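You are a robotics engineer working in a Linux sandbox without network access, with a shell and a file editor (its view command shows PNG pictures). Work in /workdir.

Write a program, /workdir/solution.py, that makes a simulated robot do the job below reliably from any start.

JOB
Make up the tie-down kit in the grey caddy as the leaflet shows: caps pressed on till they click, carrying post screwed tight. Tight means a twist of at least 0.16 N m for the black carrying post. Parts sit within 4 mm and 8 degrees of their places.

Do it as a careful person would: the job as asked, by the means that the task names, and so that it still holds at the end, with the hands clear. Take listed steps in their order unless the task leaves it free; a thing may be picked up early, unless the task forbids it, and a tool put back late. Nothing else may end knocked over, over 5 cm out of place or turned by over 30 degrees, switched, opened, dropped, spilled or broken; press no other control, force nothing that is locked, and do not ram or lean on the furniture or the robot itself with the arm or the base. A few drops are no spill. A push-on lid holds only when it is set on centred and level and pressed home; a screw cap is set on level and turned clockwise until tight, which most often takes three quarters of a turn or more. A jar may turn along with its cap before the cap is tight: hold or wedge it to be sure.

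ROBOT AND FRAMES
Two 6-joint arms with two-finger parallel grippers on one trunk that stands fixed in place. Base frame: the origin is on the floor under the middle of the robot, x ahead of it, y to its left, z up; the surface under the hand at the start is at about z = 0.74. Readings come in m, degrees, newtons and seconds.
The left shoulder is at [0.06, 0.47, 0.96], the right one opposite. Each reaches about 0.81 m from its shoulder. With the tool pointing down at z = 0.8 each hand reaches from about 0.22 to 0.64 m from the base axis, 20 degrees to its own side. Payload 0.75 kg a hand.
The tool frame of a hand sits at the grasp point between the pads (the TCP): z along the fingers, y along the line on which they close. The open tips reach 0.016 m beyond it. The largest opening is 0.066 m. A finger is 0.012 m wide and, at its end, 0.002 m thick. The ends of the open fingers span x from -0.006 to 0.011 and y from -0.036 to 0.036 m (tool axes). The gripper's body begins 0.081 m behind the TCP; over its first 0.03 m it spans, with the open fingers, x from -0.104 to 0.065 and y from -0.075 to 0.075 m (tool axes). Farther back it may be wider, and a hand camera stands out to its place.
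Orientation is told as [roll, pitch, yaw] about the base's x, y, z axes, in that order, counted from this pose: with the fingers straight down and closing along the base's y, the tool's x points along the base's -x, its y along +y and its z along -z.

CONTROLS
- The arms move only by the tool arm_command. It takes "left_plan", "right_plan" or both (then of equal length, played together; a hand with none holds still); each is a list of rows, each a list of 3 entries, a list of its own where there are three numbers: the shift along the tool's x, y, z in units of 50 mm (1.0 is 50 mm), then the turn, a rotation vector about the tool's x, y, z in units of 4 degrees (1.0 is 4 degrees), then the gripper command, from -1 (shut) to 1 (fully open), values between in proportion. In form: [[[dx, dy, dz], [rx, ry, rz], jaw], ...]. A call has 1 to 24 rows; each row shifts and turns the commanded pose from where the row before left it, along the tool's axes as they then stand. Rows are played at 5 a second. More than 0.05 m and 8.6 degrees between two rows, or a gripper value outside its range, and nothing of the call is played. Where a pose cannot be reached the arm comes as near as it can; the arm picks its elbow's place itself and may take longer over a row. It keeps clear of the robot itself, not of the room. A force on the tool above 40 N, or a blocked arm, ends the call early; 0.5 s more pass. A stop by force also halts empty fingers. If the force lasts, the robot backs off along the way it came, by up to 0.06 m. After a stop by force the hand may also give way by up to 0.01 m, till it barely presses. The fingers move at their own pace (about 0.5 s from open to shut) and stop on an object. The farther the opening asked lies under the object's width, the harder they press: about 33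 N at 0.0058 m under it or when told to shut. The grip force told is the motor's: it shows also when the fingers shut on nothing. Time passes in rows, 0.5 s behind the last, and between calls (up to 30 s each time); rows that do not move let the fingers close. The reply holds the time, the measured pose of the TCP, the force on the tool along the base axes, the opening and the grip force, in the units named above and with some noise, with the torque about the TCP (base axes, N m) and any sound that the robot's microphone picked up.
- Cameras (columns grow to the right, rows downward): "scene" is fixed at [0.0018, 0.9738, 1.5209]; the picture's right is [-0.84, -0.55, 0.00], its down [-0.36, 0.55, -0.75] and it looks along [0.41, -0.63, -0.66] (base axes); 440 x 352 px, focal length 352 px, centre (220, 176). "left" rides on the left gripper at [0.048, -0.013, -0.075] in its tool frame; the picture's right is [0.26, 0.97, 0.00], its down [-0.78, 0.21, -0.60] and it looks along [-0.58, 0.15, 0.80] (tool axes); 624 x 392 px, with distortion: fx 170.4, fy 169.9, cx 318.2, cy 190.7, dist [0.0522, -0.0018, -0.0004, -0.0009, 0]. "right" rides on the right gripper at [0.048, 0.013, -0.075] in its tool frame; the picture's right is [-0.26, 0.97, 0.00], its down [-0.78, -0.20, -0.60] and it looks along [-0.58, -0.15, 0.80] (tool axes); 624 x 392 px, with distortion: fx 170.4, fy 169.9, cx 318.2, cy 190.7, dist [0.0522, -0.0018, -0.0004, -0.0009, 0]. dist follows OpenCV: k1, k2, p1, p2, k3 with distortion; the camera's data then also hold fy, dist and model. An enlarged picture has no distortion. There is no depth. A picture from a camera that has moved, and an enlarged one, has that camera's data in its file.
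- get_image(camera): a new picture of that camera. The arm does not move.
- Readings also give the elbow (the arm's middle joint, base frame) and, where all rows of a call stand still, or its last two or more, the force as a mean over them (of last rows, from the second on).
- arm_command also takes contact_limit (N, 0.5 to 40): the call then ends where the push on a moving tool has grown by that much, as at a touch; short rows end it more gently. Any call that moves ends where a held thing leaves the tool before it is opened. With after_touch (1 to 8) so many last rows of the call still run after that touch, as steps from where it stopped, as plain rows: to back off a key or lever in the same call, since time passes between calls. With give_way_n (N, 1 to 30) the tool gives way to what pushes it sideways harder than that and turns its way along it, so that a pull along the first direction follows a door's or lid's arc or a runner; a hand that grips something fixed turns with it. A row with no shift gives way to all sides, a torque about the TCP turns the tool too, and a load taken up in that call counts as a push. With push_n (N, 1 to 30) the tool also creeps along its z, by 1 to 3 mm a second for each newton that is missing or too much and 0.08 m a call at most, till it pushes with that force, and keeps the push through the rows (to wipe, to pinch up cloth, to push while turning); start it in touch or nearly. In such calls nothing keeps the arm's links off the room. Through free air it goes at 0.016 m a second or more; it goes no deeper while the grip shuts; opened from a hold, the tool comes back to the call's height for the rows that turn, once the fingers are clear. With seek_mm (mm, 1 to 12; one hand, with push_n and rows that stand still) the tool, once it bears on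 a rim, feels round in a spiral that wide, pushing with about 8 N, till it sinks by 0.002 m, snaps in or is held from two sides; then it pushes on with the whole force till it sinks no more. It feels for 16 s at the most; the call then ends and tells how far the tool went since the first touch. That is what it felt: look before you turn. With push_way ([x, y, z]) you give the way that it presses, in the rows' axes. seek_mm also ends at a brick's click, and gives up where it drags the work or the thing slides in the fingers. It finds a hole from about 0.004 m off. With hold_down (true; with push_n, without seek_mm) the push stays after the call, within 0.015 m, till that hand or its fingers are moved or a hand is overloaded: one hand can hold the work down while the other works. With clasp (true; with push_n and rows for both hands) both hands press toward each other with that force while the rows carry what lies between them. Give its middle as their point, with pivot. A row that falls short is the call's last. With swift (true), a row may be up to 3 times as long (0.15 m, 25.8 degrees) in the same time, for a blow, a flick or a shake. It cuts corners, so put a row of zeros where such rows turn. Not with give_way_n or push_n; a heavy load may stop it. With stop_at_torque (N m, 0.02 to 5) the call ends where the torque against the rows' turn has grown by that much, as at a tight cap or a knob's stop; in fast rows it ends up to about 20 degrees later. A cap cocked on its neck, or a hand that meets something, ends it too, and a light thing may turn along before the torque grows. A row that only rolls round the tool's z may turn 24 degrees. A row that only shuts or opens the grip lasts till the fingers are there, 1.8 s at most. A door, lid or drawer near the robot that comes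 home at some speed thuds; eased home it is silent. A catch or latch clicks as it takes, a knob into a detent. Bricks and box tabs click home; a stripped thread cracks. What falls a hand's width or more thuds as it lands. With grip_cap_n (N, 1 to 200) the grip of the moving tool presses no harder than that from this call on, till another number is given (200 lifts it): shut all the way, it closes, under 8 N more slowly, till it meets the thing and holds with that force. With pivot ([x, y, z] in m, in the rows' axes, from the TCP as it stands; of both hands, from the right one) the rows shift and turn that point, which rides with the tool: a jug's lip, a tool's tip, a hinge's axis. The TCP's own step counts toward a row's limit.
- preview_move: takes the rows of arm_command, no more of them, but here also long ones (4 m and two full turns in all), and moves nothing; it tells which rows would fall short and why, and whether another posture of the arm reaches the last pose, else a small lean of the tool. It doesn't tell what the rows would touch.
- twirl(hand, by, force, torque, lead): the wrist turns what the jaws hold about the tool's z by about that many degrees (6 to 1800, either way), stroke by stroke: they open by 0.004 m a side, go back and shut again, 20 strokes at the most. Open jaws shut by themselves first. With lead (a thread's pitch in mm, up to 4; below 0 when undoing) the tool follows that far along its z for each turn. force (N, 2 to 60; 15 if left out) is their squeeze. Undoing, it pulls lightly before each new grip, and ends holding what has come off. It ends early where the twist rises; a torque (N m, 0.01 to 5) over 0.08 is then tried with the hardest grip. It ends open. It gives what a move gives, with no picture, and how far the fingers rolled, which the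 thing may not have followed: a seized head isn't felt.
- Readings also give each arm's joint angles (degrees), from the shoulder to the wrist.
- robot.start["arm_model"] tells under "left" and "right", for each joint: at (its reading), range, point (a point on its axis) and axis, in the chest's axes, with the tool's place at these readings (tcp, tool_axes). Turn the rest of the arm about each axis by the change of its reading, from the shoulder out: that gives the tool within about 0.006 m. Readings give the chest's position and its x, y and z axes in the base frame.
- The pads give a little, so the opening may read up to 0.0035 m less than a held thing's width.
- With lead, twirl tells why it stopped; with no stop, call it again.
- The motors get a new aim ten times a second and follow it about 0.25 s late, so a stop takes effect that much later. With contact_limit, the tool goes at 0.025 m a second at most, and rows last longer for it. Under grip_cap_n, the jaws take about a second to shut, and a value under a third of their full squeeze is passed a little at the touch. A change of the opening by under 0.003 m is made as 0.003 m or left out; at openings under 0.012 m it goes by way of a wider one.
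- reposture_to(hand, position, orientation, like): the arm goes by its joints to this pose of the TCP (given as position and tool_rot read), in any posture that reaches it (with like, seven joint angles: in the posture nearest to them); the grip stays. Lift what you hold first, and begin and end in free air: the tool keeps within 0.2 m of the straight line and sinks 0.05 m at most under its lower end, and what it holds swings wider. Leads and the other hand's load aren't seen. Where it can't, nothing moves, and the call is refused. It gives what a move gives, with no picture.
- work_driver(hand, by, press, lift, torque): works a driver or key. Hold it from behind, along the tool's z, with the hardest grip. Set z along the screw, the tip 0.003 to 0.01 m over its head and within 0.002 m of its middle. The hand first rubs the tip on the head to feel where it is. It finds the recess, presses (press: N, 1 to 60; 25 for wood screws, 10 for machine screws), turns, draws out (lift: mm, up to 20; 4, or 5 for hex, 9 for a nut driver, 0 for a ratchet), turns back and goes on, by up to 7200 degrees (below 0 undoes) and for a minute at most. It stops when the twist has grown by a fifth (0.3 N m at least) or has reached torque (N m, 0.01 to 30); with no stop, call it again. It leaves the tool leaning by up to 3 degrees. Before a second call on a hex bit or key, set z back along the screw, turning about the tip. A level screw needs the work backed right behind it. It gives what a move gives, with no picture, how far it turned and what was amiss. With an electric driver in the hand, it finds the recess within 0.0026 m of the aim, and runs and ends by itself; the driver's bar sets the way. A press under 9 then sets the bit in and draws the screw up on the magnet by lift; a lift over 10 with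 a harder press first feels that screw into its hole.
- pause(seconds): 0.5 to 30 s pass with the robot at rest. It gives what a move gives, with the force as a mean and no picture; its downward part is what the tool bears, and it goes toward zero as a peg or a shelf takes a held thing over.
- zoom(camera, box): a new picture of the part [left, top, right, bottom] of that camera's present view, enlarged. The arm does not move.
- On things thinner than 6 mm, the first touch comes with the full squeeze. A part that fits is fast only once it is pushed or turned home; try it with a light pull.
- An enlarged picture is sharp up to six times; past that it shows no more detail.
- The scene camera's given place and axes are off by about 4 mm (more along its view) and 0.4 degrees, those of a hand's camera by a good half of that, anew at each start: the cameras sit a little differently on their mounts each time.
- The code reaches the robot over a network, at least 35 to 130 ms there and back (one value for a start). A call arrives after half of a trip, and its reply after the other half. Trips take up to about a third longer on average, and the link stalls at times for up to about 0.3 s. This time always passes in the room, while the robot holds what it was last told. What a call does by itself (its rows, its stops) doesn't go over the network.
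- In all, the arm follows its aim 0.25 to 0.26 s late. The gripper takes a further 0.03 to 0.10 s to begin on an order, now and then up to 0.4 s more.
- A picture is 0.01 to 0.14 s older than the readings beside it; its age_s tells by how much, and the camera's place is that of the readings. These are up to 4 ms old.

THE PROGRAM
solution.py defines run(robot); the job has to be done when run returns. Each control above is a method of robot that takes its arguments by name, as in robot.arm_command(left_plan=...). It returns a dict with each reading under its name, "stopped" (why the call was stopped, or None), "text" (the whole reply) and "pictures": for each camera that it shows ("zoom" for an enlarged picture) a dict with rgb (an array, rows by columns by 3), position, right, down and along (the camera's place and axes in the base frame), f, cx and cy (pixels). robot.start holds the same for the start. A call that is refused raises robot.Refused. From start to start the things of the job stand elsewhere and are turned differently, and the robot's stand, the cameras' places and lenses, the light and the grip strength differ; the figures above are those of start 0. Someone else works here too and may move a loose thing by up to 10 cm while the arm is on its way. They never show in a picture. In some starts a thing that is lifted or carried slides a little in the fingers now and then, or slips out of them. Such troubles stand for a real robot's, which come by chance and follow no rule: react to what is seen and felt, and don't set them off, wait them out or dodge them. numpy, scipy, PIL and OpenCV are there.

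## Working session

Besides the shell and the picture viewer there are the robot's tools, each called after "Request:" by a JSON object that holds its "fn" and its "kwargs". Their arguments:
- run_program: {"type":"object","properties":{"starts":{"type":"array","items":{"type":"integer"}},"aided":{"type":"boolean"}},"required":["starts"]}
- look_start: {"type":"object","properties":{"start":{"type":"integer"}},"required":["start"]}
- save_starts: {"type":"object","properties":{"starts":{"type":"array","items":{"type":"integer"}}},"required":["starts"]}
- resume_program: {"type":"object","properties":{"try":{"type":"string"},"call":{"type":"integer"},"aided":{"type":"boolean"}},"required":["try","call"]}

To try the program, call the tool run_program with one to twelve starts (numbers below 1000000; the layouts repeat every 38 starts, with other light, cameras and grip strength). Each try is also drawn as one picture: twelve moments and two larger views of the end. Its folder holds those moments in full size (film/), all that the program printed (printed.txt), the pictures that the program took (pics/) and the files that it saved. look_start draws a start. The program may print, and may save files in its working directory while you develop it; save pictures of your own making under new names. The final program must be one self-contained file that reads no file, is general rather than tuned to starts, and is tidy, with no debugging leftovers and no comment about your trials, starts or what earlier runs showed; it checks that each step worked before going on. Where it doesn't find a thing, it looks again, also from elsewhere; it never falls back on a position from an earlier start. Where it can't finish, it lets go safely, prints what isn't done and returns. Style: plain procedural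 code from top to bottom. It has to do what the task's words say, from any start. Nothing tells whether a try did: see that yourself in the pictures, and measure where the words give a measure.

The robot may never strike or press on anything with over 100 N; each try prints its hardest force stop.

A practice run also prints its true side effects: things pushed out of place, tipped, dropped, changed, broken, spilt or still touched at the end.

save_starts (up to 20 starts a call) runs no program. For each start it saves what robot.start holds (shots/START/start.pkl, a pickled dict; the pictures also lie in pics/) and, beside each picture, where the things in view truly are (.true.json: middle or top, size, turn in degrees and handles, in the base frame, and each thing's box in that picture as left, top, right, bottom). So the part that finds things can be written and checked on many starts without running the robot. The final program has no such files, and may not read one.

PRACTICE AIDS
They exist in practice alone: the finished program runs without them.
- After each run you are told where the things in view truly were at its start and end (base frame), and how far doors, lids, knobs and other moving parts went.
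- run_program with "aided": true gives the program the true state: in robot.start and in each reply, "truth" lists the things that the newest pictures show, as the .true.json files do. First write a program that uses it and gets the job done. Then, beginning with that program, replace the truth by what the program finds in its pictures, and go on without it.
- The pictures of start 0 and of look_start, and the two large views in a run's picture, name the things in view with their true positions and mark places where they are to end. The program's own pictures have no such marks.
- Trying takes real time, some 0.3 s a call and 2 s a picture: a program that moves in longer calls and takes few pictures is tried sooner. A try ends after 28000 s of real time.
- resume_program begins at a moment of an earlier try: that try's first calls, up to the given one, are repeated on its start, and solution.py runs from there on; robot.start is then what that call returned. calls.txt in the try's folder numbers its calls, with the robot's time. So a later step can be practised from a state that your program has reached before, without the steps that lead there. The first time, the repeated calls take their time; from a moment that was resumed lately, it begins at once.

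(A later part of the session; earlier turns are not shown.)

```bash
cd /workdir && cat src/50_see.py
```

```text
# ---------------------------------------------------------------- pictures, the caddy and the arms' errors

GRID = 0.004
ORIGIN = np.array([0.0, -0.8])
PLACES = np.stack(np.meshgrid(np.arange(250), np.arange(500), indexing="ij"), -1) * GRID + ORIGIN
ERROR_SPREAD = np.r_[np.array([2, 2, 3]) * MM, np.array([0.5, 1, 1, 2, 2, 4]) * DEG, spread(1.5, 0.8)]
SLOTS = {"left": np.r_[0:15, 30:33], "right": np.r_[15:33]}

loose = []
seated = []


def given_pose(pic):
    T = shift(*pic["position"])
    T[:3, :3] = Rotation.from_matrix(np.stack([pic["right"], pic["down"], pic["along"]], 1)).as_matrix()
    return T


def look(hand, point=None, zoom=1.0):
    """A picture without distortion from a hand's camera, enlarged round a point of the room."""
    arm = arms[hand]
    half = np.array(arm["lens"]["rgb"].shape[1::-1]) / 2
    middle = half
    if point is not None:
        X = apply(inv(tool(hand) @ arm["mount"]), np.asarray(point))
        middle = pixels(arm["lens"], X * [1, 1, 1 / (1 + 0.05 * (X[0] ** 2 + X[1] ** 2) / X[2] ** 2)])
    middle = np.clip(middle, half / zoom, 2 * half - half / zoom)
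    box = [int(round(v)) for v in np.r_[middle - half / zoom, middle + half / zoom]]
    pic = dict(cell["robot"].zoom(camera=hand, box=box)["pictures"]["zoom"], hand=hand, gap=arm["gap"], load=arm["load"])
    pic["q"] = arm["q"] = backward(hand, given_pose(pic) @ inv(arm["given mount"]))
    pic["smooth"] = cv2.GaussianBlur(pic["rgb"].astype(np.float32), (0, 0), 0.7)
    return pic


def camera(pic):
    return true_tool(pic["hand"], pic["q"]) @ arms[pic["hand"]]["mount"]


def hidden(pic, things=(), with_load=True):
    """What the hand's fingers and their load hide, and these things, each given as (kind, pose in the room)."""
    hand, view = inv(arms[pic["hand"]]["mount"]), inv(camera(pic))
    mask = paint(pic, blank(pic), finger_solids(pic["gap"]), hand)
    if with_load and pic["load"]:
        paint(pic, mask, SOLIDS[pic["load"]["kind"]], hand @ pic["load"]["held"])
    for kind, pose in things:
        paint(pic, mask, SOLIDS[kind], view @ pose)
    return grown(mask, 2 + int(pic["f"] / 130))


def screened(pic, kind, T):
    """What the fingers and the things on the map of heights hide of a part at the pose T (camera frame)."""
    C, mask = camera(pic), blank(pic)
    points, u, _ = edges(pic, PATTERNS[kind], T, mask)
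    X = apply(C @ T, points)[:, None]
    sight = X + (C[:3, 3] - X) * np.linspace(0.03, 0.8, 80)[:, None]
    behind = (sight[..., 2] - TABLE < height_at("heights", sight) - 2 * MM).any(1)
    mask[tuple(np.round(u[behind, ::-1]).astype(int).T)] = 1
    return grown(mask, 7) | hidden(pic, with_load=False)


def in_caddy(caddy):
    return [(kind, caddy @ seat) for kind, seat in seated]


def colours(pic):
    """Masks of the mat and of what may be each kind of part, by their colours against the mat's."""
    if "colours" not in pic:
        r, g, b = np.moveaxis(np.log((pic["smooth"] + 8) / (arms[pic["hand"]]["mat"] + 8)), -1, 0)
        red, blue = r - g, b - g
        mat = (np.abs(red) < 0.1) & (np.abs(blue) < 0.1) & (g > -0.75)
        plain = ~mat & (np.abs(red - 0.15) < 0.25) & (np.abs(blue - 0.1) < 0.25)
        dark = plain & (g < -0.55)
        pic["colours"] = {"mat": mat, "buckle": plain, "guard": dark, "post": dark, "lever": plain & (g < -0.35), "black": plain & (g < -1.15),
                          "guard top": plain & (red > 0.13), "blue": blue > 0.42,
                          "hook": (red > 0.5) & (blue > -0.18), "cap": (red > 0.6) & (blue <= -0.18),
                          "yellow": (red > 0.15) & (red <= 0.6) & (blue < -0.4)}
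    return pic["colours"]


def mat_colour(pics):
    rgb = np.vstack([pic["smooth"][::3, ::3].reshape(-1, 3) for pic in pics])
    return np.median(rgb[(rgb[:, 1] > 1.1 * rgb[:, 0]) & (rgb[:, 1] > 1.03 * rgb[:, 2]) & (rgb[:, 1] > 50)], 0)


def lifted(pic, mask, points):
    """A picture's mask at points of the room; 0 outside the view."""
    X = apply(inv(camera(pic)), points)
    u = np.clip(pixels(pic, X), -10, 2000).astype(np.float32)
    return cv2.remap(mask.astype(np.float32), u[..., 0], u[..., 1], cv2.INTER_LINEAR) * (X[..., 2] > 0.01)


def on_table(pic, u, height=0.0):
    C = camera(pic)
    ray = rays(pic, np.asarray(u, float)) @ C[:3, :3].T
    return C[:3, 3] + ray * (TABLE + height - C[2, 3]) / np.minimum(ray[..., 2:], -0.01)


def mat_votes(pics):
    """For each place of the table's plane: how many pictures show it, and how many show bare mat there."""
    points = np.dstack([PLACES, np.full(PLACES.shape[:2], TABLE)])
    shown, bare = np.zeros((2,) + PLACES.shape[:2], np.float32)
    for pic in pics:
        clear = hidden(pic) == 0
        shown += lifted(pic, clear, points)
        bare += lifted(pic, clear & colours(pic)["mat"], points)
    return shown, bare


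def calibrate_fingers(pics):
    """Moves the camera's place on its hand to where the open fingertips show in these pictures."""
    arm = arms[pics[0]["hand"]]
    given, fits = inv(arm["given mount"]), []
    shifts = grid(1.2 * MM, *[(np.eye(3)[axis], -mm * MM, mm * MM) for axis, mm in enumerate((8, 8, 16))])
    for pic in pics:
        T = scan(pic, "finger", [given], shifts, blank(pic), 3.0)[0]
        cover = grown(paint(pic, blank(pic), finger_solids(OPEN)[2:], T), int(pic["f"] / 12))
        fits.append(fit(pic, "finger", T, cover, spread(4, 0.05), (12, 8, 5, 3, 2)))
    best = max(found for _, found, _ in fits)
    arm["mount"][:3, 3] = np.median([inv(T)[:3, 3] for T, found, _ in fits if found >= 0.85 * best], 0)


def caddy_pose():
    x, y, yaw = cell["state"][30:]
    return flat(x, y, TABLE, yaw)


def over_caddy(place, margin=0.0):
    return (np.abs(apply(inv(caddy_pose()), place)[..., :2]) < np.array([0.16, 0.1]) + margin).all(-1)


def doubt_caddy(mm, degrees):
    cell["covariance"][30:, 30:] += np.diag([mm * MM, mm * MM, degrees * DEG]) ** 2


def expected_caddy(pic, x):
    """The caddy in the camera's frame for a guess of this arm's errors and of the caddy's place, and its slopes."""
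    def pose(v):
        return inv(true_tool(pic["hand"], pic["q"], v[:15]) @ arms[pic["hand"]]["mount"]) @ flat(v[15], v[16], TABLE, v[17])
    T = pose(x)
    return T, np.array([offset(T, pose(x + step)) for step in np.eye(18) * 1e-5]).T / 1e-5


def learn(pic, T, info):
    """A Kalman step on the arms' errors and the caddy's place. A sighting that doesn't agree is turned down."""
    slots, start, P = SLOTS[pic["hand"]], cell["state"], cell["covariance"]
    noise = adjoint(inv(T)) * spread(0.6, 0.2)
    noise = noise @ noise.T + 2 * inv(info + np.diag(spread(50, 10) ** -2))
    x = start
    for _ in range(3):
        expected, H = expected_caddy(pic, x[slots])
        miss = offset(expected, T) + H @ (x - start)[slots]
        S = H @ P[np.ix_(slots, slots)] @ H.T + noise
        gain = P[:, slots] @ H.T @ inv(S)
        x = start + gain @ miss
    if miss @ inv(S) @ miss > 40:
        return False
    cell["state"][:], cell["covariance"] = x, P - gain @ S @ gain.T
    return True


def sight_caddy(pic, pose, rough, things=()):
    """Fits the caddy near a pose of the room; returns it in the camera's frame, the share found and the information."""
    view = inv(camera(pic))
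    cover = hidden(pic, in_caddy(pose) + list(things))
    about_lens = shift(*inv(view @ pose)[:3, 3])
    if not rough:
        sigma = np.r_[4 * MM, 4 * MM, 1.2 * MM, 0.35 * DEG, 0.35 * DEG, 1.5 * DEG]
        return fit(pic, "caddy", view @ pose, cover, sigma, (10, 6, 4, 2.5, 2), about_lens)
    poses = [view @ pose @ spin(2, turn * DEG) for turn in range(-8, 9, 2)]
    shifts = grid(1.5 * norm((view @ pose)[:3, 3]) / pic["f"], *[(view[:3, axis], -0.035, 0.035) for axis in (0, 1)])
    T = scan(pic, "caddy", poses, shifts, cover, 1.5)[0]
    return fit(pic, "caddy", T, cover, spread(20, 4), (12, 8, 6, 4, 2.5, 2))


def share_in_view(pic, caddy):
    return lifted(pic, hidden(pic) == 0, apply(caddy, CADDY_POINTS)[None]).mean()


def right_way_round(pic, T):
    """By how much the ribs and pegs fit a picture better with the caddy at T (camera frame) than turned about."""
    pattern = [], marks(1.5, RIBS_AND_PEGS)
    found = [fit(pic, "caddy", pose, hidden(pic), spread(1, 0.3), (3, 2), pattern=pattern)[1] for pose in (T, T @ spin(2, np.pi))]
    return found[0] - found[1]


def locate_caddy(pics):
    """Searches wide pictures for a patch of the caddy's size with mat round it, and fits the caddy there."""
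    shown, bare = mat_votes(pics)
    filled = (shown - 2 * bare) / (shown + 0.2)
    best = (-np.inf,)
    for yaw in cell["state"][32] + np.arange(-88, 92, 4) * DEG:
        spots = np.abs((np.indices((111, 111)).transpose(1, 2, 0) - 55) * GRID @ spin(2, yaw)[:2, :2])
        beyond = (spots - [0.162, 0.102]).max(2)
        inside, rim = (beyond < 0) & (beyond > -0.04), (beyond > 0.006) & (beyond < 0.03)
        scores = cv2.filter2D(filled, -1, (inside / inside.sum() - rim / rim.sum()).astype(np.float32),
                              borderType=cv2.BORDER_CONSTANT)
        best = max(best, (scores.max(), *PLACES.reshape(-1, 2)[scores.argmax()], yaw))
    _, x, y, yaw = best
    pose = flat(x, y, TABLE, yaw)
    views = sorted(pics, key=lambda pic: -share_in_view(pic, pose))[:4]
    sightings = [(pic, *sight_caddy(pic, pose, True)) for pic in views if share_in_view(pic, pose) > 0.35]
    if not seated and sum(right_way_round(pic, T) for pic, T, _, _ in sightings) < 0:
        yaw += np.pi
        sightings = [(pic, *sight_caddy(pic, flat(x, y, TABLE, yaw), True)) for pic, _, _, _ in sightings]
    good = [sighting for sighting in sightings if sighting[2] > 0.45]
    if good:
        cell["state"][30:] = x, y, yaw
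        doubt_caddy(40, 10)
    return any([learn(pic, T, info) for pic, T, _, info in good])


# ---------------------------------------------------------------- loose parts

def centre(kind, pose):
    return apply(pose, MIDDLES[kind])


def grounded(kind, pose):
    """A pose shifted so that the part's middle is over the origin and its lowest point at z = 0."""
    return shift(*-centre(kind, pose)[:2], -apply(pose, POINTS[kind])[:, 2].min()) @ pose


@cache
def lying(kind):
    """The poses in which a part may stand ready on a floor."""
    return [grounded(kind, spin(2, yaw * DEG) @ rest) for rest in RESTS[kind]
            for yaw in range(0, 180 if kind == "buckle" else 360, 360 if kind in ROUND + ("post",) and rest[2, 2] > 0.9 else 10)]


@cache
def tumbled(kind):
    """Poses turned every way, about 15 degrees apart; guards and coils are the same upside down."""
    return [grounded(kind, spin(2, yaw * DEG) @ spin(0, lean * DEG) @ spin(2, 2 * np.pi * way / ways))
            for lean in range(0, 91 if kind in ("guard", "blue", "yellow") else 181, 15) for yaw in range(0, 360, 15)
            for ways in [1 if kind in ROUND + ("post",) else round(23 * np.sin(lean * DEG)) + 1] for way in range(ways)]


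def lean_of(kind, poses):
    """The angle by which a part is tipped from the way it should lie."""
    lean = np.arccos(np.clip(poses[..., 2, 2], -1, 1))
    if kind == "post":
        return np.minimum(lean, np.abs(lean - np.pi / 2))
    return np.minimum(lean, np.pi - lean) if kind in ("guard", "blue", "yellow") else lean


def set_aside_known(pic, stray=None):
    """Marks what the fingers and the caddy hide as no evidence. The kind of a stray may lie in the caddy or on its like."""
    things = in_caddy(caddy_pose())
    if stray:
        things = [(kind, pose) for kind, pose in things if alike(kind, stray)]
    pic.update(clear=hidden(pic, things + [("caddy", caddy_pose())] * (not stray)) == 0, shared=0.4 * bool(stray))


def alike(kind, other):
    return kind == other or kind in PLAIN and other in PLAIN


def match(pic, place, kind, poses, reach=20):
    """Lays a part's outline, for each of these poses on the table under a place, best on the colours near that place.

    Returns the scores, and for each pose the line of sight on which the place would then lie.
    """
    C = camera(pic)
    ahead = (place - C[:3, 3]) / norm(place - C[:3, 3])
    V = C @ nudge(np.r_[0, 0, 0, Rotation.align_vectors([C[:3, :3].T @ ahead], [[0, 0, 1]])[0].as_rotvec()])
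    narrow = {"f": norm(place - C[:3, 3]) / (1.5 * MM), "cx": 45, "cy": 45}
    points = apply(V, rays(narrow, np.indices((90 + 2 * reach,) * 2)[::-1].transpose(1, 2, 0) - reach))
    kind = "lever" if kind == "buckle" and over_caddy(place, 0.02) else kind
    own = lifted(pic, colours(pic)[kind] * np.maximum(pic["clear"], pic["shared"]), points)
    beside = lifted(pic, colours(pic)[kind] & pic["clear"], points)
    if kind in PLAIN and not over_caddy(place, 0.02):
        beside = lifted(pic, ~colours(pic)["mat"] & pic["clear"], points)
    if kind == "buckle":
        own = own - 0.4 * lifted(pic, colours(pic)["black"] & pic["clear"], points)
    scores, sights = [], []
    for pose in poses:
        body = paint(narrow, np.zeros((90, 90), np.uint8), SOLIDS[kind], inv(V) @ shift(*place[:2], TABLE) @ pose)
        rim = grown(body, 4) - grown(body, 1)
        fits = (cv2.matchTemplate(own, body / np.float32(body.sum() + 1e-6), cv2.TM_CCORR)
                - cv2.matchTemplate(beside, rim / np.float32(rim.sum() + 1e-6), cv2.TM_CCORR))
        scores.append(fits.max())
        sights.append(np.unravel_index(fits.argmax(), fits.shape)[::-1])
    return np.array(scores), rays(narrow, np.array(sights) - reach + 44.5) @ V[:3, :3].T


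def recognise(pic, place, kinds, poses=None, reach=20):
    """The best score, kind and pose for what lies near a place of the table."""
    lens, found = camera(pic)[:3, 3], []
    for kind in kinds:
        scores, sights = match(pic, place, kind, poses or lying(kind), reach)
        best = scores.argmax()
        x, y, _ = lens + sights[best] * (place[2] - lens[2]) / sights[best, 2]
        found.append((scores[best], kind, shift(x, y, TABLE) @ (poses or lying(kind))[best]))
    return max(found, key=lambda result: result[0])


def recheck(pic, part, reach):
    """Matches a part again as it lies; returns the score and the pose."""
    place = centre(part["kind"], part["pose"])
    return recognise(pic, place, [part["kind"]], [shift(*-place[:2], -TABLE) @ part["pose"]], reach)[::2]


def grain(pic, place):
    """The size of a pixel at a place."""
    sight = place - camera(pic)[:3, 3]
    depth = max(sight @ camera(pic)[:3, 2], 0.01)
    return depth / pic["f"] * np.sqrt(depth / norm(sight))


def patches(pic, kind, known):
    """The places on the table of patches in a kind's colour that the known parts don't explain."""
    rest = colours(pic)[kind] & pic["clear"] & (hidden(pic, [(part["kind"], part["pose"]) for part in known]) == 0)
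    rest = cv2.morphologyEx(rest.astype(np.uint8), cv2.MORPH_OPEN, np.ones((2, 2), np.uint8))
    found = [(stats[4], on_table(pic, middle, 0.012)) for stats, middle in zip(*cv2.connectedComponentsWithStats(rest)[2:])]
    return [place for area, place in found[1:]
            if 2e-4 < area * grain(pic, place) ** 2 < 8e-3 and grain(pic, place) < 0.003 and map_value("table", place)]


def gap_between(part, other):
    return norm(centre(part["kind"], part["pose"]) - centre(other["kind"], other["pose"]))


def parts_in(pic):
    """The loose parts that a picture seems to show on the table."""
    found = []
    for kinds in (["hook"], ["blue"], ["yellow"], ["cap"], PLAIN, PLAIN):
        for place in patches(pic, kinds[0], found):
            score, kind, pose = recognise(pic, place, kinds)
            part = {"kind": kind, "pose": pose, "score": score, "stray": False}
            if score > 0.5 and all(gap_between(part, other) > 0.02 for other in found):
                found.append(part)
    return found


def misses(kind, place):
    """The poses near a place in which a part of this kind was reached for in vain."""
    return [part["pose"] for part in cell["misses"] if part["kind"] == kind and norm(centre(kind, part["pose"]) - place) < 0.03]


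def support(part, pics):
    """How well the pictures that show a part's place agree with it, the nearer ones first."""
    place, weights, scores = centre(part["kind"], part["pose"]), [0.02], [part["score"]]
    for pic in pics:
        shown = lifted(pic, pic["clear"], apply(part["pose"], POINTS[part["kind"]])[None]).mean()
        if shown > 0.85 and grain(pic, place) < 0.003:
            weights.append((0.3 / norm(place - camera(pic)[:3, 3])) ** 4)
            scores.append(recheck(pic, part, 7)[0])
    return np.average(scores, weights=weights) * 0.8 ** len(misses(part["kind"], place))


def overlap(part, other):
    """Whether two parts of much the same colour can't both be where they seem to be."""
    if not alike(part["kind"], other["kind"]):
        return False
    hulls = [cv2.convexHull(apply(p["pose"], POINTS[p["kind"]])[:, :2].astype(np.float32) / MM) for p in (part, other)]
    shared = cv2.intersectConvexConvex(*hulls)[0] / min(map(cv2.contourArea, hulls))
    return shared > 0.3 or gap_between(part, other) < 0.04


def missing(kind):
    """How many parts of a kind are neither in the caddy, nor in a hand, nor known to lie somewhere."""
    known = [part["kind"] for part in loose] + [arms[hand]["load"]["kind"] for hand in HANDS if arms[hand]["load"]]
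    return sum(wanted == kind for wanted, _ in SEATS[len(seated):]) - known.count(kind)


def forget(part):
    loose[:] = [other for other in loose if other is not part]


def note_parts(pics):
    """Renews the list of loose parts with what these pictures show; it holds no more of a kind than the kit needs."""
    for pic in pics:
        set_aside_known(pic)
    candidates = [part for pic in pics for part in parts_in(pic)] + loose
    for part in candidates:
        part["score"] = support(part, pics)
    loose.clear()
    for part in sorted(candidates, key=lambda part: -part["score"]):
        if part["score"] > 0.35 and missing(part["kind"]) > 0 and not any(overlap(part, other) for other in loose):
            loose.append(part)


def tumbled_at(pics, place, kind, before):
    """The score and the pose of a part that lies any way up near a place; before is its pose when last seen."""
    poses = np.array(tumbled(kind))
    axes, propped = poses[:, :3, 2], over_caddy(place, 0.035) or any(apart(shift(*place), part["pose"]) < 0.06 for part in loose)
    prior = 0.02 * axes @ before[:3, 2] - 3 * placed(poses, MIDDLES[kind][None])[:, 0, 2]
    prior -= prior.max() + 0.12 * (np.abs(np.abs(axes[:, 2]) - 0.5) < 0.49) * (not propped)
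    prior -= 0.06 * sum(np.abs(axes @ pose[:3, 2]) > 0.9 for pose in misses(kind, place))
    likely = np.argsort(-match(pics[0], place, kind, poses)[0] - prior)[:250]
    scores, sights = map(np.array, zip(*[match(pic, place, kind, poses[likely]) for pic in pics]))
    best = (scores.mean(0) + prior[likely]).argmax()
    across = [np.eye(3) - np.outer(sight, sight) / (sight @ sight) for sight in sights[:, best]]
    lenses = [camera(pic)[:3, 3] for pic in pics]
    meet = np.linalg.solve(sum(across) + 0.001 * np.eye(3), sum(map(np.dot, across, lenses)) + 0.001 * place)
    floor = FLOOR * MM * over_caddy(meet, -0.005)
    height = meet[2] - place[2] if meet[2] - place[2] > floor + 6 * MM else floor
    scatter = max(norm(A @ (meet - lens)) for A, lens in zip(across, lenses))
    return scores[:, best].mean() - 10 * scatter, shift(*meet[:2], TABLE + height) @ poses[likely[best]]


def find_stray(pics, kind, before):
    """Searches for a part that may have fallen, also in the caddy, and adds it to the loose parts."""
    found, tried = [], []
    for pic in pics:
        set_aside_known(pic, kind)
    places = [place for pic in pics for place in patches(pic, "lever" if kind == "buckle" else kind, loose)]
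    for place in sorted(places, key=lambda place: norm(place - before[:3, 3])):
        views = [pic for pic in pics if lifted(pic, hidden(pic) == 0, place + ring(0, 0, 0, 15)[None]).mean() > 0.8]
        if len(tried) < 5 and len(views) > 1 and all(norm(place - other) > 0.03 for other in tried):
            tried.append(place)
            score, pose = tumbled_at(sorted(views, key=lambda pic: grain(pic, place))[:3], place, kind, before)
            ready = np.sin(lean_of(kind, pose)) < 0.3 and not over_caddy(centre(kind, pose), 0.012)
            part = {"kind": kind, "pose": laid_flat(kind, pose) if ready else pose, "score": score, "stray": not ready}
            if score > 0.45 and all(gap_between(part, other) > 0.02 for other in loose if alike(kind, other["kind"])):
                found.append(part)
    if found and missing(kind) > 0:
        loose.append(max(found, key=lambda part: part["score"]))


def lever_first(pic, T):
    """Whether a buckle fitted at T lies the other way round: its slot's end differs in colour from the lever."""
    ends = []
    for y in (0, 15, -15):
        points = np.array([[(x, y + along, 12) for x in range(-8, 9, 2)] for along in range(-4, 5)]) * MM
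        r, g, b = np.log(sample(pic["smooth"], pixels(pic, apply(T, points))).reshape(-1, 3).T + 8)
        ends.append(np.stack([3 * (r - g), 3 * (b - g), g], 1))
    lever = np.median(ends[0], 0)
    return norm(ends[1] - lever, axis=1).mean() < norm(ends[2] - lever, axis=1).mean()


def laid_flat(kind, pose):
    """The nearest pose in which the part rests on the table."""
    rest = max(RESTS[kind], key=lambda rest: rest[2, :3] @ pose[2, :3])
    turn = (pose @ inv(rest))[:2, :2]
    level = flat(0, 0, TABLE, np.arctan2(turn[1, 0] - turn[0, 1], turn[0, 0] + turn[1, 1])) @ rest
    return shift(*(centre(kind, pose) - centre(kind, level))[:2], 0) @ level


def shows_underside(pic, kind, T):
    """Whether a cap fitted at T shows its hole, or a buckle a bright plate instead of its dark lever."""
    spots = {"cap": (ring(0, 0, 14.5, 2, 8), ring(0, 0, 14.5, 9, 16)),
             "buckle": (ring(0, -3, 12.5, 6, 12), np.vstack([rect(0, 0, 13.7, 15.1, y) for y in (3, 9, 15)]))}[kind]
    inner, outer = (np.median(sample(pic["smooth"], pixels(pic, apply(T, points))[None]).sum(-1)) for points in spots)
    return (inner < 0.72 * outer) == (kind == "cap")


def inspect(hand, part):
    """A loose part's pose as this hand finds it in a close picture; None if it isn't where it was."""
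    pic = look(hand, centre(part["kind"], part["pose"]), 1.9)
    set_aside_known(pic, part["stray"] and part["kind"])
    if part["stray"]:
        score, part["pose"] = recheck(pic, part, 10)
        return part["pose"] if score > 0.35 else None
    kind = "guard top" if part["kind"] == "guard" else part["kind"]
    poses = lying(part["kind"]) + [grounded(kind, pose @ FLIPS[kind]) for pose in lying("hook") if kind == "hook"]
    place = centre(kind, part["pose"])
    score, _, pose = recognise(pic, place, [kind], poses)
    if score > 0.2 and norm(centre(kind, pose) - place) > 0.02:
        place = centre(kind, pose)
        score, _, pose = recognise(pic, place, [kind], poses)
    if score < 0.35 or kind in PLAIN and score < recognise(pic, place, PLAIN)[0] - 0.08:
        return None
    view, cover = inv(camera(pic)), hidden(pic)
    sigma = np.r_[5 * MM, 5 * MM, 1.5 * MM, 0.5 * DEG, 0.5 * DEG, 8 * DEG]
    fits = []
    for start in pose @ spin(2, np.array([0, 15, 30] if kind == "post" else [0]) * DEG):
        level = inv(start) @ shift(*centre(kind, start))
        fits.append(fit(pic, kind, view @ start, cover, sigma, (10, 7, 4, 2.5, 2), level))
    T, found, _ = max(fits, key=lambda result: result[1])
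    if kind == "buckle" and lever_first(pic, T):
        T, found, _ = fit(pic, kind, T @ spin(2, np.pi), cover, sigma, (6, 4, 2.5, 2), level)
    if kind in ("buckle", "cap") and score > 0.55 and shows_underside(pic, kind, T):
        T, found = T @ FLIPS[kind], max(found, score)
    pose = camera(pic) @ T
    stray = pose[2, 2] < -0.5
    part.update(pose=pose if stray else laid_flat(kind, pose), score=max(score, found), stray=stray)
    above = (centre(kind, pose) - centre(kind, part["pose"]))[2]
    return raised(part["pose"], above) if found > 0.25 and score + found > 0.9 else None


def map_value(name, points):
    index = np.clip(np.round((points[..., :2] - ORIGIN) / GRID).astype(int), 0, np.array(PLACES.shape[:2]) - 1)
    return cell[name][index[..., 0], index[..., 1]]


def map_table(pics):
    """The table is the hull of the bare mat; what stands on it, or beyond it, is in the hands' way."""
    bare = cv2.morphologyEx((mat_votes(pics)[1] > 0.8).astype(np.uint8), cv2.MORPH_OPEN, np.ones((3, 3), np.uint8))
    _, labels, stats, _ = cv2.connectedComponentsWithStats(bare)
    cell["bare"] = (stats[labels, 4] > 300) & (labels > 0)
    hull = cv2.convexHull(cv2.findNonZero(cell["bare"].astype(np.uint8)))
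    cell["table"] = cv2.fillConvexPoly(np.zeros_like(bare), hull, 1)
```

```bash
cd /workdir && cat src/60_plan.py src/70_do.py
```

```text
# ---------------------------------------------------------------- room for the hands, and the choice of grasps

PINCH = np.array([3, 0, 12]) * MM
TIP = np.array([[-4, 0, 16], [10, 0, 16]]) * MM
TILTS = (0, 10, 20, 28, 35, 42, 49, 56)
STEEP = TILTS[3:]
BLOCKED = 100.0


def grasps(x, y, z, toe, yaws, width, cost=0.0, tilts=TILTS, final=True):
    """Ways to pinch a point of a part, with the fingertips no lower than toe; the tool leans about the closing line.

    A grasp that isn't final only serves to bring the part to a better place on the table.
    """
    found = []
    for yaw in yaws:
        for tilt in sorted({sign * tilt for tilt in tilts for sign in (-1, 1)}):
            G = flat(x * MM, y * MM, z * MM, yaw * DEG) @ spin(1, tilt * DEG) @ DOWN @ shift(*-PINCH)
            G = raised(G, max(0, toe * MM - apply(G, TIP)[:, 2].min()))
            found.append({"pose": G, "width": width * MM, "cost": cost, "final": final, "play": (2.5 if width < 10 else 4.5) * MM})
    return found


GRASPS = {
    "buckle": (grasps(0, 11, 7, 2.5, (90, -90), 34) + grasps(0, -5, 7, 2.5, (90, -90), 34, 1.0)
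               + grasps(12, 0, 6, 2, (0, 180), 46, 2.0) + grasps(-12, 0, 6, 2, (0, 180), 46, 2.0)
               + grasps(0, 0, 7, 2.5, (65, 115, -65, -115), 38, 8.0, STEEP, False)),
    "hook": (grasps(-5, -4.2, 4, 0.7, (-28, 152), 8) + grasps(-11, -1, 4, 0.7, (-28, 152), 8, 0.1)
             + grasps(25.5, 0, 4, 0.7, (0, 180, 18, 198), 44, 1.2) + grasps(-34, 0, 4, 0.7, (15, 195, 45, 225), 28, 1.8)
             + [grasp for a in (-20, 10, 35) for grasp in grasps(25.5 + 18 * np.cos(a * DEG), 18 * np.sin(a * DEG), 4, 0.7,
                                                                 (a + 90, a - 90), 8.5, 3.0, STEEP, False)]),
    "blue": grasps(0, 0, 11, 5, (0,), 54),
    "yellow": grasps(0, 0, 11, 5, (0,), 54),
    "cap": grasps(0, 0, 7, 2.5, (0,), 30),
    "guard": (grasps(-4, 19, 33, 26, (180,), 4) + grasps(19, -4, 33, 26, (-90,), 4)
              + grasps(-4, 19, 33, 26, (0,), 4, 1.2) + grasps(19, -4, 33, 26, (90,), 4, 1.2)
              + grasps(-4, 19, 33, 26, (155, 205, 25, -25), 6, 8.0, STEEP, False)
              + grasps(19, -4, 33, 26, (-65, -115, 65, 115), 6, 8.0, STEEP, False)),
    "post": (grasps(-3, 0, 87, 0, (0,), 39.5, 0.0, (0,))
             + grasps(0, 0, 90, 0, (0,), 39.5, 0.0, (20, 30, 38, 45, 52, 60, 75, 90, 105, 120, 135), False)),
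    "caddy": [grasp for side in (-1, 1) for along in np.linspace(-1, 1, 9)
              for grasp in grasps(105 * along, 98 * side, 18, 11, (0, 180), 4, 0.0, TILTS[:5])
              + grasps(158 * side, 48 * along, 18, 11, (90, -90), 4, 0.0, TILTS[:5])],
}
TURNS = {kind: spin(2, np.arange(0, 360, 15 if kind in ROUND + ("post",) else 360) * DEG) for kind in GRASPS}


def wide_gap(width):
    return np.minimum(OPEN, width + 13 * MM)


def easy_gap(width):
    return np.maximum(width + 5 * MM, 14 * MM)


def hand_outline():
    """Points on the underside of a shut hand, in the tool frame, and which way each moves as the fingers open."""
    fingers = [(x, side * y, 16 - back, side)
               for back in (0, 4, 8, 13, 19, 26, 34, 43, 58, 84) for side in (-1, 1)
               for x in np.linspace(max(-22, -4 - 0.31 * back), min(27, 10 + 0.25 * back), 4)
               for y in (min(0.09 * back, 5), min(27, 2 + 0.43 * back))]
    body = [(x, y, z, 0) for x0, x1, half, z in ((-22, 22, 75, -81), (35, 65, 28, -74), (-104, -40, 36, -100), (-104, -104, 36, -150))
            for x in np.linspace(x0, x1, 5) for y in np.linspace(-half, half, half // 6)]
    points = np.unique(np.array(fingers + body), axis=0)
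    return points[:, :3] * MM, points[:, 3:] * [0, 0.5, 0]


HAND_POINTS, OPENING = hand_outline()


def draw_heights(skip=None):
    """Maps, to the millimetre, how high the known things stand, and how deep each place lies in unknown ground."""
    caddy = caddy_pose()
    pieces = [(apply(pose, solid), 1) for kind, pose in [("caddy", caddy)] + in_caddy(caddy) for solid in SOLIDS[kind]]
    pieces += [(apply(part["pose"], POINTS[part["kind"]]), 7) for part in loose if part is not skip]
    heights = np.zeros((1000, 2000), np.float32)
    for points, margin in sorted(pieces, key=lambda piece: piece[0][:, 2].max()):
        hull = cv2.convexHull(np.round((points[:, :2] - ORIGIN) / MM)[:, ::-1].astype(np.int32))
        cv2.fillConvexPoly(heights, hull, points[:, 2].max() - TABLE)
        cv2.polylines(heights, [hull], True, points[:, 2].max() - TABLE, margin)
    heights[:180] = 0.115
    cell["heights"] = heights
    cell["near"] = cv2.dilate(heights, cv2.getStructuringElement(cv2.MORPH_ELLIPSE, (9, 9)))
    cell["unknown"] = cv2.distanceTransform((~cell["bare"]).astype(np.uint8), cv2.DIST_L2, 3) * GRID
    unseen = np.kron(cell["unknown"] > 0.01, np.ones((4, 4), np.float32))
    cell["around"] = cv2.dilate(np.maximum(heights, 0.05 * unseen), np.ones((37, 37), np.uint8))


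def height_at(name, points):
    index = np.clip(np.round((points[..., :2] - ORIGIN) / MM).astype(int), 0, [999, 1999])
    return cell[name][index[..., 0], index[..., 1]]


def overhang(X):
    """A cost for reaching over ground that was never seen bare; the robot's own side of the table is known."""
    depth = map_value("unknown", X) * (X[..., 0] > 0.24)
    slack = np.clip((X[..., 2] - TABLE - 0.07) * 0.3, 0, None) + 0.005
    return (np.clip(depth - slack, 0, None).max(-1) / 0.02) ** 1.5


def costs(hand, poses, gap):
    """How awkward it is to have the tool in each of these poses, with the fingers so far apart."""
    ok = (np.abs(poses[..., 2, 1]) < 0.12) & (poses[..., 2, 2] < -0.25)
    q = joints_for(hand, poses[ok])
    room = np.minimum(leeway(q), leeway(joints_for(hand, raised(poses[ok], 0.04))))
    ok[ok] = room > 0
    q, room = q[room > 0], room[room > 0]
    X = placed(poses[ok], HAND_POINTS + OPENING * np.broadcast_to(gap, ok.shape)[ok][:, None, None])
    body = HAND_POINTS[:, 2] < -0.05
    over = X[..., 2] - TABLE - body * 0.006
    result = np.full(ok.shape, BLOCKED)
    result[ok] = (BLOCKED * (over < height_at("heights", X) - 0.0005).any(-1)
                  + np.minimum((over < height_at("near", X) - 0.003).sum(-1) * 0.2, 1.5)
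                  + 0.5 * (over < height_at("around", X) + 0.005)[:, body].any(-1)
                  + overhang(X) + (np.arccos(np.clip(-poses[ok][:, 2, 2], -1, 1)) / (35 * DEG)) ** 2
                  + np.clip(1 - room / (20 * DEG), 0, 1) ** 2 * 1.5 + 0.05 * q[:, 5] ** 2)
    return result


def grasp_costs(kind, poses, gap):
    """The costs by pose of the part, hand, grasp and turn of a round part."""
    held, width, cost = (np.array([[grasp[key]] for grasp in GRASPS[kind]]) for key in ("pose", "width", "cost"))
    tools = np.array(poses)[:, None, None] @ TURNS[kind] @ held
    return np.stack([costs(hand, tools, gap(width)) + cost / 2 for hand in HANDS], 1)


def free_spots():
    """Bare places of the table, well spread, where a part may be set down in between."""
    taken = ~cell["bare"] | (cell["near"][::4, ::4] > 0)
    room = cv2.distanceTransform((~taken).astype(np.uint8), cv2.DIST_L2, 5) * GRID
    worth = np.minimum(room, 0.085) * (room > 0.052) * (PLACES[..., 0] < 0.62) - 0.03 * np.abs(PLACES[..., 1])
    spots = []
    while len(spots) < 16 and worth.max() > 0:
        spots.append(PLACES.reshape(-1, 2)[worth.argmax()])
        worth[norm(PLACES - spots[-1], axis=2) < 0.05 + 0.25 * abs(spots[-1][1])] = 0
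    return spots


def best_stop(kind, holds, near):
    """Lays a part on the bare table as upright as may be. Each way to hold it is a cost, a hand and a grasp.

    Returns the best way with its whole cost, and the part's pose on the table.
    """
    tilts = np.arange(-72, 73, 3) * DEG
    tools = spin(1, tilts) @ DOWN
    lowest, ways = placed(tools, HAND_POINTS)[..., 2].min(1), []
    for cost, hand, grasp in holds:
        poses = tools @ inv(grasp["pose"])
        lean = lean_of(kind, poses) / DEG
        guess = cost + np.where(lean < TIPPING[kind], lean / 8, 14 + lean / 10)
        for n in np.flatnonzero(placed(poses, POINTS[kind])[..., 2].min(1) < lowest + 2 * MM):
            ways.append((guess[n] + (tilts[n] / (35 * DEG)) ** 2, guess[n], hand, grasp, poses[n]))
    turns = np.array([flat(x, y, TABLE, yaw) for x, y in free_spots() for yaw in np.arange(0, 360, 30) * DEG])
    best = (BLOCKED, HANDS[0], None, None)
    for _, cost, hand, grasp, pose in sorted(ways, key=lambda way: way[0])[:60 * bool(len(turns))]:
        stops = turns @ grounded(kind, pose)
        total = cost + costs(hand, raised(stops @ grasp["pose"], 2 * MM), easy_gap(grasp["width"]))
        total += 3 * norm(stops[:, :2, 3] - near[:2], axis=1)
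        if total.min() < best[0]:
            best = (total.min(), hand, grasp, stops[total.argmin()])
    return best


def plan_rescue(part):
    """As plan, for a part that lies tipped, in the caddy or far off: it is pinched across any line that is about level."""
    kind, pose = part["kind"], part["pose"]
    slides = np.array([(0, 0, 0)] + [(-10, 0, -5), (10, 0, -5)] * (kind == "guard")) * MM
    lines = [(apply(turn @ grasp["pose"], PINCH + slide), (turn @ grasp["pose"])[:3, 1], grasp["width"], grasp["cost"] + slide.any())
             for grasp in GRASPS[kind] if grasp["pose"][2, 2] < -0.999 for turn in TURNS[kind][:12] for slide in slides]
    if kind != "post":
        lines += [(point * [1, 1, 0] + MIDDLES[kind] * [0, 0, 1], np.eye(3)[2], 2 * MIDDLES[kind][2], 2.0) for point, *_ in lines[:1]]
    floor, found = FLOOR * over_caddy(centre(kind, pose), -0.005), []
    for point, way, width, cost in lines:
        x, y, z = apply(raised(pose, -TABLE), point) / MM
        way = pose[:3, :3] @ way
        for skew in (0, -15, 15, -30, 30) * int(abs(way[2]) < 0.55):
            yaw = np.arctan2(way[1], way[0]) / DEG + skew
            found += grasps(x, y, z - 1, floor + 0.7, (yaw - 90, yaw + 90), width / MM + 3 + 10 * abs(way[2]) + abs(skew) / 10,
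                            cost + 6 * abs(way[2]) + abs(skew) / 4, TILTS + (63,))
    tools = raised(np.array([grasp["pose"] for grasp in found]).reshape(-1, 4, 4), TABLE)
    holds = [(cost + grasp["cost"], hand, dict(grasp, pose=inv(pose) @ T, play=0.03)) for hand in HANDS
             for cost, grasp, T in zip(costs(hand, tools, wide_gap(np.array([grasp["width"] for grasp in found]))), found, tools)
             if cost < BLOCKED]
    return best_stop(kind, sorted(holds, key=lambda hold: hold[0])[:300], pose[:3, 3])


def plan(part, seat):
    """The next leg of a part's way to its seat: the cost of the whole way, the hand, the tool's pose on the part
    and the part's pose on the table at the end of this leg (None where it goes straight to its seat)."""
    kind = part["kind"]
    draw_heights(skip=part)
    if part["stray"]:
        return plan_rescue(part)
    take = grasp_costs(kind, [part["pose"]], wide_gap)[0]
    finish = grasp_costs(kind, [caddy_pose() @ seat], easy_gap)[0].min(-1)
    finish[:, [not grasp["final"] for grasp in GRASPS[kind]]] = BLOCKED
    onward, stop = finish, None
    if (take.min(-1) + finish).min() > 3:
        yaws = np.arange(0, 360, 360 if kind in ROUND else 20) * DEG
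        stops = [flat(x, y, TABLE, yaw) @ rest for x, y in free_spots() for rest in RESTS[kind]
                 for yaw in (yaws[:1] if kind == "post" and rest[2, 2] > 0.9 else yaws)]
        if stops:
            there = grasp_costs(kind, stops, wide_gap).min(-1)
            via = np.full_like(finish, BLOCKED)
            for _ in range(2):
                ways = there + (there + np.minimum(finish, via)).min((1, 2), keepdims=True) + 2.5
                via = ways.min(0)
            if (take.min(-1) + via).min() < (take.min(-1) + finish).min():
                onward, stop = via, ways.argmin(0)
    total = take + onward[..., None]
    if total.min() >= BLOCKED:
        return plan_rescue(part)
    h, g, t = np.unravel_index(total.argmin(), total.shape)
    grasp = dict(GRASPS[kind][g], pose=TURNS[kind][t] @ GRASPS[kind][g]["pose"])
    return total.min(), HANDS[h], grasp, None if stop is None else stops[stop[h, g]]

# ---------------------------------------------------------------- getting about and looking round

VIEWS = {"left": ((-20, 0.3, -15, 0), (10, 0.3, -15, 0), (10, 0.3, -15, 45), (10, 0.3, 0, 30), (0, 0.4, 10, 0),
                  (0, 0.55, 20, 0), (-15, 0.55, 20, 0), (-60, 0.55, 20, -90), (-45, 0.4, 10, 0)),
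         "right": ((-20, 0.3, -15, 0), (-30, 0.3, -15, -45), (-45, 0.3, -15, -45), (-60, 0.5, 15, 45),
                   (-50, 0.55, 20, 0), (-40, 0.5, 15, 45), (-35, 0.5, 15, 0))}


def posture(hand, outward, radius, tilt, turn=0, z=1.0):
    """A pose of the tool in its arm's plane; the angles are in degrees."""
    x, y, _ = shoulder(hand)
    return (flat(x, y, z, outward * SIDE[hand] * DEG) @ shift(radius, 0, 0)
            @ spin(1, -tilt * DEG) @ DOWN @ spin(2, turn * DEG))


def swing(hand, goal, gap=None):
    """Goes by the joints to a pose high above the table, from another one."""
    arms[hand]["parked"] = False
    follow(hand, sweep(hand, arms[hand]["q"], joints_for(hand, goal)), gap)


def routes(hand, start, goal):
    """Ways between two poses of the tool: by the joints, or turning about one axis either way round; also bent aside."""
    t = np.linspace(0, 1, 41)[:, None]
    a, b = (within_limits(joints_for(hand, T)) for T in (start, goal))
    ways = [true_tool(hand, a + (b - a) * t)]
    turn = Rotation.from_matrix(goal[:3, :3] @ start[:3, :3].T).as_rotvec()
    for whole in (turn, turn * (1 - 2 * np.pi / (norm(turn) + 1e-9))):
        ways.append(start + (goal - start) * t[..., None])
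        ways[-1][:, :3, :3] = Rotation.from_rotvec(whole * t).as_matrix() @ start[:3, :3]
    for aside in np.vstack([np.zeros(3), ring(0, 0, 0, 70, 8), ring(0, 0, 0, 140, 8)]):
        for way in ways:
            poses = way.copy()
            poses[:, :3, 3] += aside * np.sin(np.pi * t)
            yield poses


def travel(hand, goal, gap=None):
    """Takes the hand to a pose, over all that stands in the way. A load is carried slowly, level and low."""
    arm, start = arms[hand], tool(hand)
    load, points = arm["load"], HAND_POINTS + OPENING * max(arm["gap"], gap or 0)
    if load:
        points = np.vstack([points, apply(load["held"], POINTS[load["kind"]][::len(POINTS[load["kind"]]) // 40 + 1])])
    margin, step, slope = (0.014, 0.022, 1.0) if load else (0.03, 0.035, 0.6)
    best = (np.inf,)
    for poses in routes(hand, start, goal):
        X = placed(poses, points)
        lift = (TABLE + height_at("around", X) + margin - X[..., 2]).max(1)
        needed = poses[:, 2, 3] + (lift if load else np.maximum(lift, 0))
        needed[[0, -1]] = np.maximum(needed, poses[:, 2, 3])[[0, -1]]
        way = np.cumsum(np.r_[0, norm(np.diff(X[..., :2], axis=0), axis=2).mean(1)])
        poses[:, 2, 3] = (needed - slope * np.clip(np.abs(way - way[:, None]) - 0.01, 0, None)).max(1)
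        wanted = joints_for(hand, poses)
        q = within_limits(wanted)
        X = placed(true_tool(hand, q), points)
        rows = np.maximum(norm(np.diff(poses[:, :3, 3], axis=0), axis=1) / step, np.abs(np.diff(q, axis=0)).max(1) / (7.5 * DEG))
        risk = 1 + 8 * overhang(X)
        if load:
            carried = poses @ load["held"]
            risk += ((X[..., 2].min(1) - TABLE) / 0.03 + 1.5 * over_caddy(carried[:, :3, 3], 0.02)
                     + lean_of(load["kind"], carried) / (20 * DEG))
        cost = (rows @ risk[1:] + 500 * (X[..., 2] - TABLE < height_at("around", X) + margin / 2).any(1).sum()
                + 300 * np.abs(q - wanted).max() + 1000 * (rows.max() > 4))
        if cost < best[0]:
            best = cost, poses, q, np.cumsum(np.r_[0, rows + 1e-6])
    _, poses, q, run = best
    across = list(np.stack([np.interp(eased(run[-1]) * run[-1], run, angles) for angles in q.T], 1))
    up, down = (line(hand, A, B, step) if norm(A - B) > 2 * MM else [] for A, B in ((start, poses[0]), (poses[-1], goal)))
    arm["parked"] = False
    follow(hand, up + across + down, gap)
    resync(hand, arm["aim"])


def park(hand):
    if not arms[hand]["parked"]:
        (travel if "heights" in cell else swing)(hand, posture(hand, -5, 0.25, 0, 0, 1.03))
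        arms[hand]["parked"] = True


def clear_way_for(hand):
    park(HANDS[1 - HANDS.index(hand)])


def look_round(hand):
    """Wide pictures from high above this hand's half of the table."""
    clear_way_for(hand)
    pics = []
    for view in VIEWS[hand]:
        (travel if "heights" in cell else swing)(hand, posture(hand, *view), OPEN)
        stay(hand)
        pics.append(look(hand))
        if "mat" not in arms[hand]:
            arms[hand]["tips"].append(look(hand, tool(hand)[:3, 3], 2.2))
    if "mat" not in arms[hand]:
        arms[hand]["mat"] = mat_colour(pics)
        calibrate_fingers(arms[hand]["tips"])
    return pics


def learn_from(pic):
    """Learns from a picture that should show the caddy; returns whether it shows that the caddy isn't there."""
    if share_in_view(pic, caddy_pose()) < 0.3:
        return False
    T, found, info = sight_caddy(pic, caddy_pose(), True)
    return not (found > 0.45 and learn(pic, T, info))


def calibrate(hand):
    """Looks at the caddy from postures like those of the work, to learn how far off this arm's readings are."""
    clear_way_for(hand)
    for aside, short, tilt, turn, z in ((0, 0.1, 0, 0, 0.9), (8, 0.04, 10, 70, 0.88), (-8, 0.04, 10, -70, 0.88),
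                                        (0, 0.12, 30, 0, 0.88), (0, 0.16, 15, 0, 0.87)):
        middle = caddy_pose()[:3, 3]
        x, y = middle[:2] - shoulder(hand)[:2]
        outward = (np.arctan2(y, x) / DEG - aside) * SIDE[hand]
        radius = min(np.hypot(x, y) - short, 0.55 + 0.0033 * tilt)
        goal = posture(hand, outward, radius, tilt, turn, z)
        if costs(hand, goal[None], OPEN)[0] < 5:
            travel(hand, goal)
            stay(hand)
            if learn_from(look(hand, middle, 1.3)) and learn_from(look(hand)):
                find_caddy(hand)


def survey():
    """Finds the caddy, the loose parts and the bare table."""
    pics = look_round("right") + look_round("left")
    if not locate_caddy(pics):
        raise Trouble("the caddy wasn't found")
    for pic in pics:
        learn_from(pic)
    for hand in HANDS:
        if not arms[hand].get("calibrated"):
            map_table(pics)
            draw_heights()
            calibrate(hand)
            arms[hand]["calibrated"] = True
    map_table(pics)
    loose.clear()
    note_parts(pics)
    for kind, pose in [("caddy", caddy_pose())] + [(part["kind"], part["pose"]) for part in loose]:
        clear_ground(kind, pose)
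    return pics


def clear_ground(kind, pose):
    """Ground that a known thing covers or hides isn't unknown."""
    hull = cv2.convexHull(np.round((apply(pose, POINTS[kind])[:, :2] - ORIGIN) / GRID)[:, ::-1].astype(np.int32))
    cell["bare"] |= (grown(cv2.fillConvexPoly(np.zeros_like(cell["table"]), hull, 1), 5) & cell["table"]) > 0


def look_near(hand, place, count=3):
    """Wide pictures from above a place of the table: the clearest view first, and then from well apart."""
    clear_way_for(hand)
    arm = arms[hand]
    x, y = place[:2] - shoulder(hand)[:2]
    far = np.hypot(x, y)
    views = np.array([posture(hand, (np.arctan2(y, x) + aside / far) / DEG * SIDE[hand], np.clip(far - short, 0.22, 0.56),
                              np.clip((far - 0.45) * 100, 0, 25), turn, 0.92)
                      for short in (0.12, 0.04, -0.03, -0.09) for aside in (-0.07, 0, 0.07) for turn in (-45, 0, 45)])
    worth = -np.minimum(costs(hand, views, OPEN), 20) - 3 * norm(views[:, :2, 3] - place[:2], axis=1)
    round_about = place + np.vstack([ring(0, 0, 0, r) for r in (10, 30, 60, 100)])[None]
    for n, q in enumerate(joints_for(hand, views)):
        view = dict(arm["lens"], hand=hand, q=q, gap=arm["gap"] if arm["load"] else OPEN, load=arm["load"])
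        worth[n] += 8 * lifted(view, hidden(view) == 0, round_about).mean()
    pics = []
    for _ in range(count):
        view = views[worth.argmax()]
        travel(hand, view, None if arm["load"] else OPEN)
        stay(hand)
        pics.append(look(hand))
        worth -= 30 * np.clip(0.12 - norm(views[:, :2, 3] - view[:2, 3], axis=1), 0, None)
    return pics


def find_caddy(hand):
    """Finds the caddy again after it has been moved."""
    before = caddy_pose()
    if not locate_caddy(look_near(hand, before[:3, 3])):
        raise Trouble("the caddy wasn't found")
    clear_ground("caddy", caddy_pose())
    draw_heights()
```

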